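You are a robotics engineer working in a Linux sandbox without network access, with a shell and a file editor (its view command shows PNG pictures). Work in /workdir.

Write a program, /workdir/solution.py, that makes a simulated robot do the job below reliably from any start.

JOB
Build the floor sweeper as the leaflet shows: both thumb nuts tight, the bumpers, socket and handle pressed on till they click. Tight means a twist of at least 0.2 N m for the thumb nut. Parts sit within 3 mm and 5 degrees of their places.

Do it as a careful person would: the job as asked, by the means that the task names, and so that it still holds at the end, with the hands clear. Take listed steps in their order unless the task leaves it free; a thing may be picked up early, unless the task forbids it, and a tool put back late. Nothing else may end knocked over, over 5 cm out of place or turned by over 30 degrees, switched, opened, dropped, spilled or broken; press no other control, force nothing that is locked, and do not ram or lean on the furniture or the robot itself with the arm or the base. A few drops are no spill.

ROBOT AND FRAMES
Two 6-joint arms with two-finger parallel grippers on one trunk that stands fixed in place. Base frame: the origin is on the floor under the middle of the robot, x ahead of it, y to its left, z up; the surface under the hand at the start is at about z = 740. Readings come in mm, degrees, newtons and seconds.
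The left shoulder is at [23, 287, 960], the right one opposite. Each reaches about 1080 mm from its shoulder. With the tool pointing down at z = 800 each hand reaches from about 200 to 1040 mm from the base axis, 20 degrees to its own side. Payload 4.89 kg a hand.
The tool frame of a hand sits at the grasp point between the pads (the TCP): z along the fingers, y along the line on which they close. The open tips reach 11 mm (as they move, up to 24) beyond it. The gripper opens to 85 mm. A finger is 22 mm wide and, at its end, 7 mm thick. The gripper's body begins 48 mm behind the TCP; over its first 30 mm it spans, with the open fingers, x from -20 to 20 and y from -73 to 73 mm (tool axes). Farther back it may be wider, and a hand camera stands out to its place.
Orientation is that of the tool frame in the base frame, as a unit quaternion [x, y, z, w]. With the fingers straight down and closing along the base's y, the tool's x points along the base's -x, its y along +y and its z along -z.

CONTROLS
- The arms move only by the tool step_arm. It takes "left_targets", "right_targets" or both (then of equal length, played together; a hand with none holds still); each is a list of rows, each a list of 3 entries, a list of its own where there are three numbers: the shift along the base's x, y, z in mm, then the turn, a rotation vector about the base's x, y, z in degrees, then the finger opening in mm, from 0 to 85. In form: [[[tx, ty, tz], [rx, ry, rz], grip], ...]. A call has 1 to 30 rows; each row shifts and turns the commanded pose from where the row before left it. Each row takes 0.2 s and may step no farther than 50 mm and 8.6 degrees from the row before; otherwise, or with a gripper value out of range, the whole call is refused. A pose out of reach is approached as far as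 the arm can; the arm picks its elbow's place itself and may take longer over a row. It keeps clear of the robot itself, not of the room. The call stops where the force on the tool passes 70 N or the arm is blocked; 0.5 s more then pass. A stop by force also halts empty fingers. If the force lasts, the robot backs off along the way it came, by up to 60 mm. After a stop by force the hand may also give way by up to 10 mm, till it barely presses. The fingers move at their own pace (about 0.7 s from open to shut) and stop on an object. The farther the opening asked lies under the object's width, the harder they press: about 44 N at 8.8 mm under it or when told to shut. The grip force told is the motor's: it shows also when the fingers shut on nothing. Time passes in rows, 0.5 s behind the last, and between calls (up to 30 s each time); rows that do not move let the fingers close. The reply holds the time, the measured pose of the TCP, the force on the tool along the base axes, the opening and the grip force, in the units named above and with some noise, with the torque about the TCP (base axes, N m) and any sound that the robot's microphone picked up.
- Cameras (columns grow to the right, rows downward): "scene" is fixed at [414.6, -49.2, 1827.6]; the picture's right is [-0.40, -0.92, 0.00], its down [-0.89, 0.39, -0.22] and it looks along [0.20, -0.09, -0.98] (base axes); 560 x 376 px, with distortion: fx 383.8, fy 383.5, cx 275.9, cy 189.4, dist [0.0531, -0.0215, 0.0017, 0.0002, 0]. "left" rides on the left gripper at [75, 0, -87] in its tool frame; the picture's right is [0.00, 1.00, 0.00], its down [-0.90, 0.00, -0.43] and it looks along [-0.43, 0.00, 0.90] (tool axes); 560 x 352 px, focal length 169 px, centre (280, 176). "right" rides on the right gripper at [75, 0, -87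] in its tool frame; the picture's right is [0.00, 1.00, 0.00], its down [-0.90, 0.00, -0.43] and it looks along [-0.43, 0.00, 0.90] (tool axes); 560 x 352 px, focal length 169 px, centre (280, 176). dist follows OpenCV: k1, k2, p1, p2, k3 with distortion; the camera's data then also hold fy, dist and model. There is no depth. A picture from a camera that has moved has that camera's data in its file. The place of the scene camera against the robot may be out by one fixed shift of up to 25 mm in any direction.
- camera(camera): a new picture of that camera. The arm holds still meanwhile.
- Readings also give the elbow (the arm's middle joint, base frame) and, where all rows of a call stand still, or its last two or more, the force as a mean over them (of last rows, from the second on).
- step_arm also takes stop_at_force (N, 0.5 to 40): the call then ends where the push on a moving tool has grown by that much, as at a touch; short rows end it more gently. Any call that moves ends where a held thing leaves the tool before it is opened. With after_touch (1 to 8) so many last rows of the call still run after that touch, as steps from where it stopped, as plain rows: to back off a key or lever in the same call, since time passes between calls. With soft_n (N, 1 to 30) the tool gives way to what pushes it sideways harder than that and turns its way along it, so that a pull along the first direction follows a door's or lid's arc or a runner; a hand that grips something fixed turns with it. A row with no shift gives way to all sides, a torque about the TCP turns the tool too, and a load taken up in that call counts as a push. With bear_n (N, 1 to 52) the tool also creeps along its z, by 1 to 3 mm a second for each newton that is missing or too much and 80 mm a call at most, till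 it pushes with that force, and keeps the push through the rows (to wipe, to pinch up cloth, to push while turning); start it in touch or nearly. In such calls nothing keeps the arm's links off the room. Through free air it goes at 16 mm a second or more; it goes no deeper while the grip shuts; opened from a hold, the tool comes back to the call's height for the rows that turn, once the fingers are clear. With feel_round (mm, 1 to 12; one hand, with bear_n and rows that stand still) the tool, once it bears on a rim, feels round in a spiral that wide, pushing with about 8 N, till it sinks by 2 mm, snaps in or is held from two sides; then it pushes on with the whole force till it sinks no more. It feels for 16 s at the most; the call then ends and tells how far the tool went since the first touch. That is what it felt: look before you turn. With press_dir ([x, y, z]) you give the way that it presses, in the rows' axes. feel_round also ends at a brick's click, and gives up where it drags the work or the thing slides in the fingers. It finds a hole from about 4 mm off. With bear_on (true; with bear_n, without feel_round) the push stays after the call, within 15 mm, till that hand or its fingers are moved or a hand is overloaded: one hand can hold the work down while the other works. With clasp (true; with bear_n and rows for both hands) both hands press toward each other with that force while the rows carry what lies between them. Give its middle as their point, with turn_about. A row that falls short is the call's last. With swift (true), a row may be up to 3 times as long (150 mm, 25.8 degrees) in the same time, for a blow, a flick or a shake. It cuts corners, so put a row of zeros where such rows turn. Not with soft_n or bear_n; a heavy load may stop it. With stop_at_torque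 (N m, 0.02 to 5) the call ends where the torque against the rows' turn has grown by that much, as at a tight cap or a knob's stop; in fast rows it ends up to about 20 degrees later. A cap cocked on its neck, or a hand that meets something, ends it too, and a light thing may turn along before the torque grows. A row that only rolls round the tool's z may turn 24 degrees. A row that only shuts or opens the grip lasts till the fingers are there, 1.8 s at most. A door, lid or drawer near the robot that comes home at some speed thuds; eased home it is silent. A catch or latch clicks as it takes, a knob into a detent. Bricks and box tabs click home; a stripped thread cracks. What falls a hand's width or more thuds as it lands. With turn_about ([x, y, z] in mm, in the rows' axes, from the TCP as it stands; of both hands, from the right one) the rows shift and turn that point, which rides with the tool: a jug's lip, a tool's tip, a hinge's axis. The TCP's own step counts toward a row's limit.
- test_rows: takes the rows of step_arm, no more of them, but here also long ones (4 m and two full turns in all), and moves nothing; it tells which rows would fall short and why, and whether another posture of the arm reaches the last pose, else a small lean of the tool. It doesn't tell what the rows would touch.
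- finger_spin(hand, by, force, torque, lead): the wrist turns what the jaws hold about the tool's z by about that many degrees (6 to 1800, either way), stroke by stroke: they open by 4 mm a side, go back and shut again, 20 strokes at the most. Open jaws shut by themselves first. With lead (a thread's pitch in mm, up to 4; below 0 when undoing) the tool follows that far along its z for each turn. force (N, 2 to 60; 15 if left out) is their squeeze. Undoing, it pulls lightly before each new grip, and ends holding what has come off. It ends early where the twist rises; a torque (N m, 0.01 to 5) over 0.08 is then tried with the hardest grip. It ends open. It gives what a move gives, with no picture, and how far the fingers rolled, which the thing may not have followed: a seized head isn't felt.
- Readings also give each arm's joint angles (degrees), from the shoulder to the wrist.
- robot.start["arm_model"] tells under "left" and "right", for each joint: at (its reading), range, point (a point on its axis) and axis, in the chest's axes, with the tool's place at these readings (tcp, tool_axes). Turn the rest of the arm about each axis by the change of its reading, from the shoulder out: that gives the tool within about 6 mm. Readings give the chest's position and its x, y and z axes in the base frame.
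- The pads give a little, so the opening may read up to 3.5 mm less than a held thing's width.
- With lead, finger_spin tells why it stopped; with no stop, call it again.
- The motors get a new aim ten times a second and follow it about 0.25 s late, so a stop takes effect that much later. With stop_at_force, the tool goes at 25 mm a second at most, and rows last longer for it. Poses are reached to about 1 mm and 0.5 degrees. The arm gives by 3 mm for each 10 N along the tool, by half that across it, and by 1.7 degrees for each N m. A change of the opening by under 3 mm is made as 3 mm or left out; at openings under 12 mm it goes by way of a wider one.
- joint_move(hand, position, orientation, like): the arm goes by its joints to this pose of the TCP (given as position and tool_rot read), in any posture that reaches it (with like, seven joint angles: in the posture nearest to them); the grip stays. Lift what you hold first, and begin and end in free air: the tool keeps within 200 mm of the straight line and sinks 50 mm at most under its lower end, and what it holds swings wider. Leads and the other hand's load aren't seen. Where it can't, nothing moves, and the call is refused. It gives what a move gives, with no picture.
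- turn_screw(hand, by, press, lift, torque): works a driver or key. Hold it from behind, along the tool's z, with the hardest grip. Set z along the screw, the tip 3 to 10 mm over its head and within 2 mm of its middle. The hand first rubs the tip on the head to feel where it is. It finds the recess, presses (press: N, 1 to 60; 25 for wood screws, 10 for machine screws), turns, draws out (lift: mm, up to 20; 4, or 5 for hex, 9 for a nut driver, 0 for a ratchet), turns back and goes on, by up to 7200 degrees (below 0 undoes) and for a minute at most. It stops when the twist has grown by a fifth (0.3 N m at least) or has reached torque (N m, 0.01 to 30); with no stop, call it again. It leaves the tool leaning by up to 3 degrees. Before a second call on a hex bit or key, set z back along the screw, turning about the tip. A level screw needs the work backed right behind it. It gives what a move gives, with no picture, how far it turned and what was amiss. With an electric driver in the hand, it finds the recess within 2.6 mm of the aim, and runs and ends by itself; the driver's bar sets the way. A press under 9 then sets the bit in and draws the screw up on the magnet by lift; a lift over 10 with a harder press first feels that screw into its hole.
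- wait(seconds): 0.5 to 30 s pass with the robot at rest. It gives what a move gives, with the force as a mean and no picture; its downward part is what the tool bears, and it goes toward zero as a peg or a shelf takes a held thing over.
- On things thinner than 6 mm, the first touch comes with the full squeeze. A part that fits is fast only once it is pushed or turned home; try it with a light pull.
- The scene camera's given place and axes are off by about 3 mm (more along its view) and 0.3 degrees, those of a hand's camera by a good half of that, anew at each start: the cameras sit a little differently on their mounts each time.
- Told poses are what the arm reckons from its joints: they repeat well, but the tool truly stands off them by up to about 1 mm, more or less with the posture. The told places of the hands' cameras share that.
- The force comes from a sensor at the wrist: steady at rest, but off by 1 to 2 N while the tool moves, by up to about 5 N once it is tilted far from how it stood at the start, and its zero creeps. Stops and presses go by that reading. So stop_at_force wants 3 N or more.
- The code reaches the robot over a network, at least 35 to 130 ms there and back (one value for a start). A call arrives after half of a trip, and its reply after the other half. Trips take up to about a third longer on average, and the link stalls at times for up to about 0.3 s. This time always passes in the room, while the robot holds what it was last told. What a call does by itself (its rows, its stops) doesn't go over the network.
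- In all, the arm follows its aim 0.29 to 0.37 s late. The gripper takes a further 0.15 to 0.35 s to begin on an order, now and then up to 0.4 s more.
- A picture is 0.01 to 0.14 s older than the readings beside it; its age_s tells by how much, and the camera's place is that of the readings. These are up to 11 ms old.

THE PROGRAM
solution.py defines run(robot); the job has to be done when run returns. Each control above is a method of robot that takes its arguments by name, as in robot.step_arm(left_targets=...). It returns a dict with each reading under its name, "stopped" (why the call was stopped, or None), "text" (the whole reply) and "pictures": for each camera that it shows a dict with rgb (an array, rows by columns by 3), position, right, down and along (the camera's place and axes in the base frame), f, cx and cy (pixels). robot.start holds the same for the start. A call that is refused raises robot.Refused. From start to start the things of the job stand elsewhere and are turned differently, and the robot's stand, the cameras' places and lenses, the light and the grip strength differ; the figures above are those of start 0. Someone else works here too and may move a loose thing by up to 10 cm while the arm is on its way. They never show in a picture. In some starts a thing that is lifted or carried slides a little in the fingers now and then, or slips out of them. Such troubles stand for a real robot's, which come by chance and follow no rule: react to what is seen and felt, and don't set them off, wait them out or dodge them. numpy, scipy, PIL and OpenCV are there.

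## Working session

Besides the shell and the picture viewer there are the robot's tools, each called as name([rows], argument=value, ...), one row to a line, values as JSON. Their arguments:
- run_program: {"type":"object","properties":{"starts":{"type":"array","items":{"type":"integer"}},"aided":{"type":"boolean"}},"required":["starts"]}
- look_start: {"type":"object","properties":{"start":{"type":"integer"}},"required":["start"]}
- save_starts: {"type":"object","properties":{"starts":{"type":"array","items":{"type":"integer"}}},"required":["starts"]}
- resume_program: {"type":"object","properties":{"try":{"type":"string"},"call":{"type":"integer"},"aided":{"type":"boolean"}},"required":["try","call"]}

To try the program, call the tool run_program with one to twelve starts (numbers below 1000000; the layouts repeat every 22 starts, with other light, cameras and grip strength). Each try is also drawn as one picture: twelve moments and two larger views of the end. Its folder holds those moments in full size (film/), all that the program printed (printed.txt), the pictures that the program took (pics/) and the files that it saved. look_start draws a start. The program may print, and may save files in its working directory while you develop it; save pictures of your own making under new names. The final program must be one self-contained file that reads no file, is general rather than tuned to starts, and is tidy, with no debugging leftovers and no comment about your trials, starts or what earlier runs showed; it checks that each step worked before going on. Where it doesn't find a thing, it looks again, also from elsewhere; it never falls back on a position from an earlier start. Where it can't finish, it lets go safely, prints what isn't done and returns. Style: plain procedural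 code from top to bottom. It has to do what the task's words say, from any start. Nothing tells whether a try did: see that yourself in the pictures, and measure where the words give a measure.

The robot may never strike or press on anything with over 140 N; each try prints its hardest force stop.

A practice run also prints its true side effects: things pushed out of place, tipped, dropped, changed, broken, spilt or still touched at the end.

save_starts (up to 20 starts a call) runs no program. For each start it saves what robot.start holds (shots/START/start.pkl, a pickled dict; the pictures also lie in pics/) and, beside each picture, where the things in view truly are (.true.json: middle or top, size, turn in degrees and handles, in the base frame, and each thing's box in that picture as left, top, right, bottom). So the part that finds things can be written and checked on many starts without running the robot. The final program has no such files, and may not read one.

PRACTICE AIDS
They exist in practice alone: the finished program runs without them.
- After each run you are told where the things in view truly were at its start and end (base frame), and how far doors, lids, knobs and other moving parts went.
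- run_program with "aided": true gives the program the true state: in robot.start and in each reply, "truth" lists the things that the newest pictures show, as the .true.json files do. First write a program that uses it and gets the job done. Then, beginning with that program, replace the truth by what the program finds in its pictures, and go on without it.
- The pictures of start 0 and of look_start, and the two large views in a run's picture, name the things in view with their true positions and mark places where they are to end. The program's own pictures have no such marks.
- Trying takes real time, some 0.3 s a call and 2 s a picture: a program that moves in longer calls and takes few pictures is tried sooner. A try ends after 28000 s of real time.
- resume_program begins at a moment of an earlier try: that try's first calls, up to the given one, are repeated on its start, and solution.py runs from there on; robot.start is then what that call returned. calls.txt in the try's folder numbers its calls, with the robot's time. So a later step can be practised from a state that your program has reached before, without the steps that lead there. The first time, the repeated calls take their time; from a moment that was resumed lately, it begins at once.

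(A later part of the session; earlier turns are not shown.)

run_program(starts=[220,221,222,223,224,225,226,227,228,229,230,231])

```text
start 220: the program ran to its end; ended at 1871 s after 695 calls; force stops 0; side effects: none; picture: runs/024_start220/film.png
truly, at the start (base frame, mm): sweeper chassis middle [628.0, -84.0, 768.0], turned -95.0 degrees; brush roller middle [441.0, -427.0, 759.0], turned -43.0 degrees; drive wheel middle [932.0, -430.0, 754.0], turned 139.0 degrees; drive wheel middle [668.0, -451.0, 754.0], turned 143.0 degrees; drive wheel middle [779.0, -448.0, 754.0], turned 130.0 degrees; drive wheel middle [867.0, -486.0, 754.0], turned 53.0 degrees; brush comb middle [645.0, -345.0, 761.0], turned -90.0 degrees; dust pan middle [664.0, 96.0, 756.0], turned -3.0 degrees; brush comb middle [692.0, -345.0, 761.0], turned -90.0 degrees; dust pan middle [868.0, 181.0, 756.0], turned -132.0 degrees; sweeper cover middle [505.0, 225.0, 757.0], turned 5.0 degrees; thumb nut middle [766.0, 117.0, 747.0], turned 156.0 degrees; corner bumper middle [775.0, -137.0, 755.0], turned 2.0 degrees; thumb nut middle [481.0, -75.0, 747.0], turned -174.0 degrees; corner bumper middle [426.0, -220.0, 747.0], turned 175.0 degrees; handle socket middle [769.0, -43.0, 760.0], turned 19.0 degrees
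truly, at the end (base frame, mm): sweeper chassis middle [628.0, -86.0, 768.0], turned -95.0 degrees; sweeper cover middle [629.0, -87.0, 783.0], turned -94.0 degrees; thumb nut middle [621.0, -171.0, 790.0], turned 81.0 degrees; corner bumper middle [574.0, 35.0, 757.0], turned 97.0 degrees; thumb nut middle [635.0, -1.0, 790.0], turned 160.0 degrees; corner bumper middle [555.0, -197.0, 757.0], turned -112.0 degrees; handle socket middle [629.0, -87.0, 806.0], turned 180.0 degrees; telescopic handle middle [629.0, -87.0, 912.0], turned -57.0 degrees; lane divider middle [635.0, -566.0, 773.0], turned -90.0 degrees; lane divider middle [635.0, -612.0, 773.0], turned -90.0 degrees; lane divider middle [635.0, -658.0, 773.0], turned -90.0 degrees; lane divider middle [635.0, -704.0, 773.0], turned -90.0 degrees
pan: the pan is no longer in the fingers
bumper: the bumper is no longer in the fingers
The sweeper is built.

start 221: the program ran to its end; ended at 1786 s after 654 calls; force stops 0; side effects: none; picture: runs/024_start221/film.png
truly, at the start (base frame, mm): sweeper chassis middle [605.0, 62.0, 768.0], turned -87.0 degrees; brush roller middle [510.0, -182.0, 766.0], turned 115.0 degrees; drive wheel middle [741.0, -311.0, 754.0], turned 165.0 degrees; drive wheel middle [821.0, -318.0, 754.0], turned 78.0 degrees; drive wheel middle [621.0, -303.0, 754.0], turned -98.0 degrees; drive wheel middle [833.0, -179.0, 754.0], turned 116.0 degrees; brush comb middle [595.0, -195.0, 761.0], turned -90.0 degrees; dust pan middle [765.0, 283.0, 756.0], turned 91.0 degrees; brush comb middle [642.0, -195.0, 761.0], turned -90.0 degrees; dust pan middle [872.0, 356.0, 756.0], turned 163.0 degrees; sweeper cover middle [479.0, 350.0, 757.0],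 turned 75.0 degrees; thumb nut middle [403.0, 145.0, 747.0], turned 77.0 degrees; corner bumper middle [458.0, 27.0, 747.0], turned 21.0 degrees; thumb nut middle [768.0, 160.0, 755.0], turned -133.0 degrees; corner bumper middle [759.0, -43.0, 755.0], turned -87.0 degrees; handle socket middle [695.0, 231.0, 752.0], turned 76.0 degrees
truly, at the end (base frame, mm): sweeper chassis middle [603.0, 70.0, 768.0], turned -88.0 degrees; sweeper cover middle [605.0, 70.0, 783.0], turned 92.0 degrees; thumb nut middle [600.0, 156.0, 790.0], turned 70.0 degrees; corner bumper middle [544.0, -48.0, 757.0], turned -38.0 degrees; thumb nut middle [607.0, -15.0, 790.0], turned 170.0 degrees; corner bumper middle [535.0, 184.0, 757.0], turned -16.0 degrees; handle socket middle [605.0, 70.0, 806.0], turned 143.0 degrees; telescopic handle middle [605.0, 70.0, 912.0], turned -60.0 degrees; lane divider middle [585.0, -554.0, 773.0], turned -90.0 degrees; lane divider middle [585.0, -508.0, 773.0], turned -90.0 degrees; lane divider middle [585.0, -462.0, 773.0], turned -90.0 degrees; lane divider middle [585.0, -416.0, 773.0], turned -90.0 degrees; divider holder middle [635.0, -485.0, 752.0], turned -90.0 degrees; dishcloth middle [594.0, 761.0, 759.0], its own corners [[551.0, 793.0, 741.0], [542.0, 695.0, 741.0], [687.0, 679.0, 741.0], [680.0, 877.0, 743.0]], 29% lying open; display base middle [605.0, -740.0, 753.0], turned -90.0 degrees; display header middle [740.0, -485.0, 810.0], turned -90.0 degrees
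The sweeper is built.

start 222: the program ran to its end; ended at 1905 s after 762 calls; force stops 0; side effects: none; picture: runs/024_start222/film.png
truly, at the start (base frame, mm): sweeper chassis middle [645.0, -90.0, 768.0], turned -90.0 degrees; brush roller middle [512.0, -186.0, 758.0], turned -104.0 degrees; drive wheel middle [587.0, -293.0, 766.0], turned 128.0 degrees; drive wheel middle [767.0, -406.0, 766.0], turned 105.0 degrees; drive wheel middle [856.0, -389.0, 754.0], turned -148.0 degrees; drive wheel middle [673.0, -453.0, 754.0], turned -99.0 degrees; brush comb middle [645.0, -345.0, 761.0], turned -90.0 degrees; dust pan middle [747.0, 217.0, 756.0], turned -89.0 degrees; brush comb middle [692.0, -345.0, 761.0], turned -90.0 degrees; dust pan middle [820.0, 214.0, 756.0], turned -94.0 degrees; sweeper cover middle [559.0, 242.0, 757.0], turned 79.0 degrees; thumb nut middle [680.0, 87.0, 747.0], turned -133.0 degrees; corner bumper middle [834.0, -137.0, 747.0], turned 101.0 degrees; thumb nut middle [750.0, 93.0, 747.0], turned 74.0 degrees; corner bumper middle [767.0, -225.0, 751.0], turned -160.0 degrees; handle socket middle [913.0, 186.0, 752.0], turned -168.0 degrees
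truly, at the end (base frame, mm): sweeper chassis middle [645.0, -91.0, 768.0], turned -90.0 degrees; sweeper cover middle [646.0, -92.0, 783.0], turned 90.0 degrees; thumb nut middle [645.0, -5.0, 790.0], turned 165.0 degrees; corner bumper middle [580.0, 25.0, 757.0], turned 179.0 degrees; thumb nut middle [645.0, -176.0, 790.0], turned -8.0 degrees; corner bumper middle [581.0, -207.0, 757.0], turned 56.0 degrees; handle socket middle [646.0, -92.0, 806.0], turned 61.0 degrees; telescopic handle middle [646.0, -92.0, 912.0], turned -62.0 degrees; lane divider middle [635.0, -566.0, 773.0], turned -90.0 degrees; lane divider middle [635.0, -612.0, 773.0], turned -90.0 degrees; lane divider middle [635.0, -658.0, 773.0], turned -90.0 degrees; lane divider middle [635.0, -704.0, 773.0], turned -90.0 degrees
wheel: the wheel is no longer in the fingers
pan: the pan does not go into its seat
cover: the cover is no longer in the fingers
The sweeper is built.

start 223: the program ran to its end; ended at 1808 s after 676 calls; force stops 0; side effects: none; picture: runs/024_start223/film.png
truly, at the start (base frame, mm): sweeper chassis middle [646.0, 53.0, 768.0], turned -92.0 degrees; brush roller middle [606.0, -219.0, 766.0], turned 97.0 degrees; drive wheel middle [708.0, -325.0, 754.0], turned -94.0 degrees; drive wheel middle [746.0, -249.0, 766.0], turned 3.0 degrees; drive wheel middle [485.0, -276.0, 754.0], turned -4.0 degrees; drive wheel middle [886.0, -288.0, 754.0], turned 69.0 degrees; brush comb middle [645.0, -195.0, 761.0], turned -90.0 degrees; dust pan middle [754.0, 342.0, 756.0], turned -91.0 degrees; brush comb middle [692.0, -195.0, 761.0], turned -90.0 degrees; dust pan middle [841.0, 309.0, 756.0], turned -92.0 degrees; sweeper cover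 middle [596.0, 316.0, 757.0], turned 174.0 degrees; thumb nut middle [521.0, -112.0, 747.0], turned 56.0 degrees; corner bumper middle [764.0, 215.0, 747.0], turned 85.0 degrees; thumb nut middle [846.0, 136.0, 747.0], turned -10.0 degrees; corner bumper middle [677.0, -315.0, 747.0], turned 65.0 degrees; handle socket middle [507.0, 37.0, 752.0], turned 137.0 degrees
truly, at the end (base frame, mm): sweeper chassis middle [647.0, 53.0, 768.0], turned -92.0 degrees; sweeper cover middle [649.0, 53.0, 783.0], turned 88.0 degrees; thumb nut middle [644.0, -32.0, 790.0], turned 57.0 degrees; corner bumper middle [588.0, 172.0, 757.0], turned 22.0 degrees; thumb nut middle [650.0, 139.0, 790.0], turned -63.0 degrees; corner bumper middle [579.0, -60.0, 757.0], turned -140.0 degrees; handle socket middle [649.0, 53.0, 806.0], turned 67.0 degrees; telescopic handle middle [649.0, 53.0, 912.0], turned -71.0 degrees; lane divider middle [635.0, -554.0, 773.0], turned -90.0 degrees; lane divider middle [635.0, -508.0, 773.0], turned -90.0 degrees; lane divider middle [635.0, -462.0, 773.0], turned -90.0 degrees; lane divider middle [635.0, -416.0, 773.0], turned -90.0 degrees
bumper: the bumper is no longer in the fingers
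The sweeper is built.

start 224: the program ran to its end; ended at 1727 s after 642 calls; force stops 0; side effects: none; picture: runs/024_start224/film.png
truly, at the start (base frame, mm): sweeper chassis middle [572.0, 118.0, 768.0], turned 14.0 degrees; brush roller middle [635.0, -145.0, 769.0], turned -90.0 degrees; drive wheel middle [843.0, -40.0, 759.0], turned -173.0 degrees; drive wheel middle [540.0, -123.0, 754.0], turned 61.0 degrees; drive wheel middle [914.0, -115.0, 754.0], turned -108.0 degrees; drive wheel middle [850.0, -261.0, 754.0], turned -161.0 degrees; brush comb middle [695.0, -145.0, 761.0], turned -90.0 degrees; dust pan middle [759.0, 411.0, 756.0], turned 148.0 degrees; brush comb middle [742.0, -145.0, 761.0], turned -90.0 degrees; dust pan middle [920.0, 415.0, 756.0], turned -100.0 degrees; sweeper cover middle [577.0, 357.0, 757.0], turned 107.0 degrees; thumb nut middle [840.0, 162.0, 755.0], turned -90.0 degrees; corner bumper middle [747.0, 212.0, 747.0], turned -93.0 degrees; thumb nut middle [762.0, 307.0, 747.0], turned 128.0 degrees; corner bumper middle [763.0, -283.0, 747.0], turned 158.0 degrees; handle socket middle [891.0, 68.0, 752.0], turned -76.0 degrees
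truly, at the end (base frame, mm): sweeper chassis middle [575.0, 120.0, 768.0], turned 14.0 degrees; sweeper cover middle [577.0, 119.0, 783.0], turned 14.0 degrees; thumb nut middle [492.0, 99.0, 790.0], turned -163.0 degrees; corner bumper middle [703.0, 86.0, 757.0], turned -73.0 degrees; thumb nut middle [658.0, 140.0, 790.0], turned 89.0 degrees; corner bumper middle [478.0, 29.0, 757.0], turned 168.0 degrees; handle socket middle [577.0, 119.0, 806.0], turned -83.0 degrees; telescopic handle middle [577.0, 119.0, 912.0], turned -74.0 degrees; lane divider middle [685.0, -458.0, 773.0], turned -90.0 degrees
comb: the comb is not where it was
socket: the hands have no room to meet
socket: the hands have no room to meet
socket: the hands have no room to meet
socket: the socket has to be taken anew
The sweeper is built.

start 225: the program ran to its end; ended at 1628 s after 618 calls; force stops 0; side effects: none; picture: runs/024_start225/film.png
truly, at the start (base frame, mm): sweeper chassis middle [581.0, 89.0, 768.0], turned -97.0 degrees; brush roller middle [439.0, -179.0, 758.0], turned 25.0 degrees; drive wheel middle [733.0, -210.0, 766.0], turned 155.0 degrees; drive wheel middle [843.0, -268.0, 754.0], turned 65.0 degrees; drive wheel middle [551.0, -215.0, 766.0], turned 104.0 degrees; drive wheel middle [610.0, -305.0, 754.0], turned 53.0 degrees; brush comb middle [595.0, -195.0, 761.0], turned -90.0 degrees; dust pan middle [642.0, 392.0, 756.0], turned 114.0 degrees; brush comb middle [642.0, -195.0, 761.0], turned -90.0 degrees; dust pan middle [855.0, 366.0, 756.0], turned -179.0 degrees; sweeper cover middle [460.0, 405.0, 757.0], turned -88.0 degrees; thumb nut middle [704.0, 244.0, 747.0], turned -16.0 degrees; corner bumper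 middle [414.0, 141.0, 747.0], turned -105.0 degrees; thumb nut middle [715.0, -74.0, 747.0], turned 81.0 degrees; corner bumper middle [776.0, 65.0, 747.0], turned 34.0 degrees; handle socket middle [725.0, 67.0, 771.0], turned -95.0 degrees
truly, at the end (base frame, mm): sweeper chassis middle [582.0, 87.0, 768.0], turned -97.0 degrees; sweeper cover middle [583.0, 87.0, 783.0], turned -97.0 degrees; thumb nut middle [592.0, 171.0, 790.0], turned -41.0 degrees; corner bumper middle [532.0, 209.0, 757.0], turned 178.0 degrees; thumb nut middle [572.0, 2.0, 790.0], turned -38.0 degrees; corner bumper middle [504.0, -21.0, 757.0], turned -43.0 degrees; handle socket middle [583.0, 87.0, 806.0], turned -99.0 degrees; telescopic handle middle [583.0, 87.0, 912.0], turned -47.0 degrees; lane divider middle [585.0, -554.0, 773.0], turned -90.0 degrees; lane divider middle [585.0, -508.0, 773.0], turned -90.0 degrees; lane divider middle [585.0, -462.0, 773.0], turned -90.0 degrees; lane divider middle [585.0, -416.0, 773.0], turned -90.0 degrees; divider holder middle [635.0, -485.0, 752.0], turned -90.0 degrees; dishcloth middle [594.0, 761.0, 759.0], its own corners [[551.0, 793.0, 741.0], [542.0, 695.0, 741.0], [687.0, 679.0, 741.0], [680.0, 877.0, 743.0]], 29% lying open; display base middle [605.0, -740.0, 753.0], turned -90.0 degrees; display header middle [740.0, -485.0, 810.0], turned -90.0 degrees
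The sweeper is built.

start 226: the program ran to its end; ended at 1785 s after 668 calls; force stops 0; side effects: none; picture: runs/024_start226/film.png
truly, at the start (base frame, mm): sweeper chassis middle [667.0, -77.0, 768.0], turned -92.0 degrees; brush roller middle [507.0, -259.0, 763.0], turned -7.0 degrees; drive wheel middle [617.0, -459.0, 754.0], turned -36.0 degrees; drive wheel middle [858.0, -341.0, 754.0], turned 177.0 degrees; drive wheel middle [805.0, -471.0, 754.0], turned 165.0 degrees; drive wheel middle [766.0, -512.0, 754.0], turned 96.0 degrees; brush comb middle [645.0, -345.0, 761.0], turned -90.0 degrees; dust pan middle [743.0, 171.0, 756.0], turned -94.0 degrees; brush comb middle [692.0, -345.0, 761.0], turned -90.0 degrees; dust pan middle [862.0, 239.0, 756.0], turned 25.0 degrees; sweeper cover middle [568.0, 231.0, 757.0], turned 35.0 degrees; thumb nut middle [549.0, -136.0, 747.0], turned -90.0 degrees; corner bumper middle [818.0, 128.0, 747.0], turned 54.0 degrees; thumb nut middle [462.0, -122.0, 747.0], turned 160.0 degrees; corner bumper middle [970.0, -324.0, 747.0], turned -21.0 degrees; handle socket middle [416.0, -46.0, 752.0], turned -147.0 degrees
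truly, at the end (base frame, mm): sweeper chassis middle [669.0, -80.0, 768.0], turned -93.0 degrees; drive wheel middle [712.0, 2.0, 759.0], turned -93.0 degrees; sweeper cover middle [670.0, -80.0, 783.0], turned 87.0 degrees; thumb nut middle [665.0, -165.0, 790.0], turned -113.0 degrees; corner bumper middle [610.0, 39.0, 757.0], turned -24.0 degrees; thumb nut middle [673.0, 5.0, 790.0], turned 87.0 degrees; corner bumper middle [600.0, -193.0, 757.0], turned -14.0 degrees; handle socket middle [670.0, -80.0, 806.0], turned -68.0 degrees; telescopic handle middle [670.0, -80.0, 912.0], turned -65.0 degrees; lane divider middle [635.0, -566.0, 773.0], turned -90.0 degrees; lane divider middle [635.0, -612.0, 773.0], turned -90.0 degrees; lane divider middle [635.0, -658.0, 773.0], turned -90.0 degrees; dishcloth middle [644.0, 611.0, 759.0], its own corners [[601.0, 643.0, 741.0], [592.0, 545.0, 741.0], [737.0, 529.0, 741.0], [729.0, 727.0, 743.0]], 29% lying open; lane divider middle [635.0, -704.0, 773.0], turned -90.0 degrees
wheel: the fingers met something on the way to the wheel
nut: the fingers did not shut on the nut as planned
The sweeper is built.

start 227: the program ran to its end; ended at 1800 s after 646 calls; force stops 0; side effects: none; picture: runs/024_start227/film.png
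truly, at the start (base frame, mm): sweeper chassis middle [587.0, -75.0, 768.0], turned -90.0 degrees; brush roller middle [444.0, -247.0, 758.0], turned -67.0 degrees; drive wheel middle [426.0, -64.0, 754.0], turned 19.0 degrees; drive wheel middle [814.0, -358.0, 754.0], turned -180.0 degrees; drive wheel middle [649.0, -455.0, 754.0], turned 2.0 degrees; drive wheel middle [486.0, -366.0, 754.0], turned -116.0 degrees; brush comb middle [595.0, -345.0, 761.0], turned -90.0 degrees; dust pan middle [695.0, 131.0, 756.0], turned 87.0 degrees; brush comb middle [642.0, -345.0, 761.0], turned -90.0 degrees; dust pan middle [702.0, 256.0, 756.0], turned -14.0 degrees; sweeper cover middle [482.0, 195.0, 757.0], turned 87.0 degrees; thumb nut middle [772.0, 89.0, 747.0], turned 28.0 degrees; corner bumper middle [725.0, -137.0, 755.0], turned 11.0 degrees; thumb nut middle [758.0, -30.0, 755.0], turned 3.0 degrees; corner bumper middle [771.0, -474.0, 747.0], turned -112.0 degrees; handle socket middle [791.0, 18.0, 752.0], turned 86.0 degrees
truly, at the end (base frame, mm): sweeper chassis middle [588.0, -80.0, 768.0], turned -91.0 degrees; sweeper cover middle [589.0, -80.0, 783.0], turned 89.0 degrees; thumb nut middle [587.0, -165.0, 790.0], turned -29.0 degrees; corner bumper middle [523.0, -195.0, 757.0], turned 91.0 degrees; thumb nut middle [589.0, 6.0, 790.0], turned 2.0 degrees; corner bumper middle [525.0, 37.0, 757.0], turned 104.0 degrees; handle socket middle [589.0, -80.0, 806.0], turned 149.0 degrees; telescopic handle middle [590.0, -80.0, 912.0], turned -63.0 degrees; lane divider middle [585.0, -566.0, 773.0], turned -90.0 degrees; lane divider middle [585.0, -612.0, 773.0], turned -90.0 degrees; lane divider middle [585.0, -658.0, 773.0], turned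 -90.0 degrees; dishcloth middle [594.0, 611.0, 759.0], its own corners [[551.0, 643.0, 741.0], [542.0, 545.0, 741.0], [687.0, 529.0, 741.0], [679.0, 727.0, 743.0]], 29% lying open; lane divider middle [585.0, -704.0, 773.0], turned -90.0 degrees; divider holder middle [635.0, -635.0, 752.0], turned -90.0 degrees; display header middle [740.0, -635.0, 810.0], turned -90.0 degrees
The sweeper is built.

start 228: the program ran to its end; ended at 2059 s after 859 calls; force stops 0; side effects: none; picture: runs/024_start228/film.png
truly, at the start (base frame, mm): sweeper chassis middle [606.0, -20.0, 768.0], turned 179.0 degrees; brush roller middle [642.0, -185.0, 758.0], turned -154.0 degrees; drive wheel middle [736.0, -200.0, 769.0], turned -66.0 degrees; drive wheel middle [543.0, -280.0, 757.0], turned 21.0 degrees; drive wheel middle [1011.0, -239.0, 755.0], turned -71.0 degrees; drive wheel middle [959.0, -326.0, 754.0], turned -86.0 degrees; brush comb middle [661.0, -294.0, 761.0], turned -66.0 degrees; dust pan middle [825.0, 233.0, 756.0], turned -79.0 degrees; brush comb middle [704.0, -275.0, 761.0], turned -66.0 degrees; dust pan middle [951.0, 362.0, 756.0], turned 140.0 degrees; sweeper cover middle [618.0, 229.0, 757.0], turned 43.0 degrees; thumb nut middle [908.0, 149.0, 752.0], turned 61.0 degrees; corner bumper middle [948.0, 256.0, 747.0], turned -14.0 degrees; thumb nut middle [783.0, 129.0, 747.0], turned 175.0 degrees; corner bumper middle [816.0, -45.0, 747.0], turned -36.0 degrees; handle socket middle [809.0, 54.0, 752.0], turned -155.0 degrees
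truly, at the end (base frame, mm): sweeper chassis middle [609.0, -19.0, 768.0], turned 178.0 degrees; sweeper cover middle [610.0, -19.0, 783.0], turned -2.0 degrees; thumb nut middle [524.0, -16.0, 790.0], turned -101.0 degrees; corner bumper middle [495.0, 49.0, 757.0], turned -18.0 degrees; thumb nut middle [695.0, -21.0, 790.0], turned 128.0 degrees; corner bumper middle [727.0, 42.0, 757.0], turned -57.0 degrees; handle socket middle [610.0, -19.0, 806.0], turned 133.0 degrees; telescopic handle middle [610.0, -19.0, 912.0], turned -41.0 degrees
wheel: the wheel had to be drawn into the open first
pan: the pan does not go into its seat
pan: the pan does not go into its seat
pan: the pan does not go into its seat
pan: the pan has to be taken anew
pan: the pan is no longer in the fingers
The sweeper is built.

start 229: the program ran to its end; ended at 1724 s after 636 calls; force stops 0; side effects: none; picture: runs/024_start229/film.png
truly, at the start (base frame, mm): sweeper chassis middle [643.0, -86.0, 768.0], turned -88.0 degrees; brush roller middle [506.0, -134.0, 758.0], turned -79.0 degrees; drive wheel middle [496.0, -396.0, 754.0], turned 21.0 degrees; drive wheel middle [746.0, -470.0, 754.0], turned -101.0 degrees; drive wheel middle [852.0, -355.0, 755.0], turned -140.0 degrees; drive wheel middle [822.0, -168.0, 759.0], turned -176.0 degrees; brush comb middle [645.0, -345.0, 761.0], turned -90.0 degrees; dust pan middle [642.0, 186.0, 756.0], turned 97.0 degrees; brush comb middle [692.0, -345.0, 761.0], turned -90.0 degrees; dust pan middle [757.0, 208.0, 756.0], turned -109.0 degrees; sweeper cover middle [452.0, 171.0, 757.0], turned 86.0 degrees; thumb nut middle [776.0, -27.0, 755.0], turned -92.0 degrees; corner bumper middle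 [810.0, -81.0, 751.0], turned -53.0 degrees; thumb nut middle [980.0, -358.0, 747.0], turned 128.0 degrees; corner bumper middle [806.0, -140.0, 752.0], turned -21.0 degrees; handle socket middle [886.0, 210.0, 752.0], turned 14.0 degrees
truly, at the end (base frame, mm): sweeper chassis middle [645.0, -85.0, 768.0], turned -88.0 degrees; drive wheel middle [603.0, -4.0, 759.0], turned -88.0 degrees; sweeper cover middle [647.0, -86.0, 783.0], turned 92.0 degrees; thumb nut middle [643.0, 0.0, 790.0], turned -86.0 degrees; corner bumper middle [578.0, 28.0, 757.0], turned -171.0 degrees; thumb nut middle [648.0, -171.0, 790.0], turned 35.0 degrees; corner bumper middle [585.0, -203.0, 757.0], turned 51.0 degrees; handle socket middle [647.0, -86.0, 806.0], turned 43.0 degrees; telescopic handle middle [647.0, -86.0, 912.0], turned -70.0 degrees; lane divider middle [635.0, -566.0, 773.0], turned -90.0 degrees; lane divider middle [635.0, -612.0, 773.0], turned -90.0 degrees; lane divider middle [635.0, -658.0, 773.0], turned -90.0 degrees; lane divider middle [635.0, -704.0, 773.0], turned -90.0 degrees
The sweeper is built.

start 230: the program ran to its end; ended at 1706 s after 650 calls; force stops 0; side effects: none; picture: runs/024_start230/film.png
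truly, at the start (base frame, mm): sweeper chassis middle [552.0, 87.0, 768.0], turned -122.0 degrees; brush roller middle [561.0, -144.0, 766.0], turned -51.0 degrees; drive wheel middle [749.0, -76.0, 754.0], turned 119.0 degrees; drive wheel middle [929.0, -216.0, 754.0], turned 159.0 degrees; drive wheel middle [787.0, -183.0, 766.0], turned -121.0 degrees; drive wheel middle [769.0, -317.0, 754.0], turned -125.0 degrees; brush comb middle [643.0, -188.0, 761.0], turned -89.0 degrees; dust pan middle [744.0, 342.0, 756.0], turned -98.0 degrees; brush comb middle [690.0, -187.0, 761.0], turned -89.0 degrees; dust pan middle [836.0, 296.0, 756.0], turned 93.0 degrees; sweeper cover middle [555.0, 408.0, 757.0], turned -144.0 degrees; thumb nut middle [933.0, 318.0, 747.0], turned 16.0 degrees; corner bumper middle [797.0, 136.0, 755.0], turned 11.0 degrees; thumb nut middle [717.0, 43.0, 747.0], turned -136.0 degrees; corner bumper middle [726.0, 95.0, 747.0], turned 161.0 degrees; handle socket middle [838.0, -53.0, 754.0], turned 42.0 degrees
truly, at the end (base frame, mm): sweeper chassis middle [552.0, 89.0, 768.0], turned -123.0 degrees; drive wheel middle [541.0, -4.0, 759.0], turned -122.0 degrees; sweeper cover middle [554.0, 89.0, 783.0], turned -123.0 degrees; thumb nut middle [506.0, 16.0, 790.0], turned 15.0 degrees; corner bumper middle [436.0, 25.0, 757.0], turned 126.0 degrees; thumb nut middle [598.0, 161.0, 790.0], turned -126.0 degrees; corner bumper middle [561.0, 221.0, 757.0], turned -122.0 degrees; handle socket middle [554.0, 89.0, 806.0], turned -15.0 degrees; telescopic handle middle [554.0, 89.0, 912.0], turned -65.0 degrees; lane divider middle [635.0, -554.0, 773.0], turned -90.0 degrees; lane divider middle [635.0, -508.0, 773.0], turned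 -90.0 degrees; lane divider middle [635.0, -462.0, 773.0], turned -90.0 degrees; lane divider middle [635.0, -416.0, 773.0], turned -90.0 degrees
wheel: the fingers met something on the way to the wheel
The sweeper is built.

start 231: the program ran to its end; ended at 1854 s after 670 calls; force stops 0; side effects: none; picture: runs/024_start231/film.png
truly, at the start (base frame, mm): sweeper chassis middle [579.0, -46.0, 768.0], turned 91.0 degrees; brush roller middle [451.0, -297.0, 762.0], turned -26.0 degrees; drive wheel middle [861.0, -421.0, 754.0], turned 168.0 degrees; drive wheel middle [527.0, -402.0, 754.0], turned 23.0 degrees; drive wheel middle [727.0, -196.0, 754.0], turned -117.0 degrees; drive wheel middle [813.0, -318.0, 754.0], turned 37.0 degrees; brush comb middle [595.0, -295.0, 761.0], turned -90.0 degrees; dust pan middle [744.0, 265.0, 756.0], turned 56.0 degrees; brush comb middle [642.0, -295.0, 761.0], turned -90.0 degrees; dust pan middle [729.0, 140.0, 756.0], turned 3.0 degrees; sweeper cover middle [506.0, 215.0, 757.0], turned -163.0 degrees; thumb nut middle [398.0, -55.0, 747.0], turned 82.0 degrees; corner bumper middle [449.0, 17.0, 747.0], turned 78.0 degrees; thumb nut middle [691.0, -422.0, 747.0], turned 88.0 degrees; corner bumper middle [780.0, 30.0, 747.0], turned 93.0 degrees; handle socket middle [730.0, -88.0, 760.0], turned -168.0 degrees
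truly, at the end (base frame, mm): sweeper chassis middle [581.0, -47.0, 768.0], turned 91.0 degrees; sweeper cover middle [582.0, -47.0, 783.0], turned -89.0 degrees; thumb nut middle [583.0, -133.0, 790.0], turned 64.0 degrees; corner bumper middle [642.0, 70.0, 757.0], turned 19.0 degrees; thumb nut middle [579.0, 38.0, 790.0], turned 89.0 degrees; corner bumper middle [647.0, -162.0, 757.0], turned 22.0 degrees; handle socket middle [582.0, -47.0, 806.0], turned -133.0 degrees; telescopic handle middle [582.0, -47.0, 912.0], turned -55.0 degrees; lane divider middle [585.0, -562.0, 773.0], turned -90.0 degrees; lane divider middle [585.0, -516.0, 773.0], turned -90.0 degrees; lane divider middle [585.0, -608.0, 773.0], turned -90.0 degrees; lane divider middle [585.0, -654.0, 773.0], turned -90.0 degrees; dishcloth middle [594.0, 661.0, 759.0], its own corners [[551.0, 693.0, 741.0], [542.0, 595.0, 741.0], [687.0, 579.0, 741.0], [680.0, 777.0, 743.0]], 29% lying open; divider holder middle [635.0, -585.0, 752.0], turned -90.0 degrees; display header middle [740.0, -585.0, 810.0], turned -90.0 degrees
wheel: the wheel is no longer in the fingers
The sweeper is built.
```

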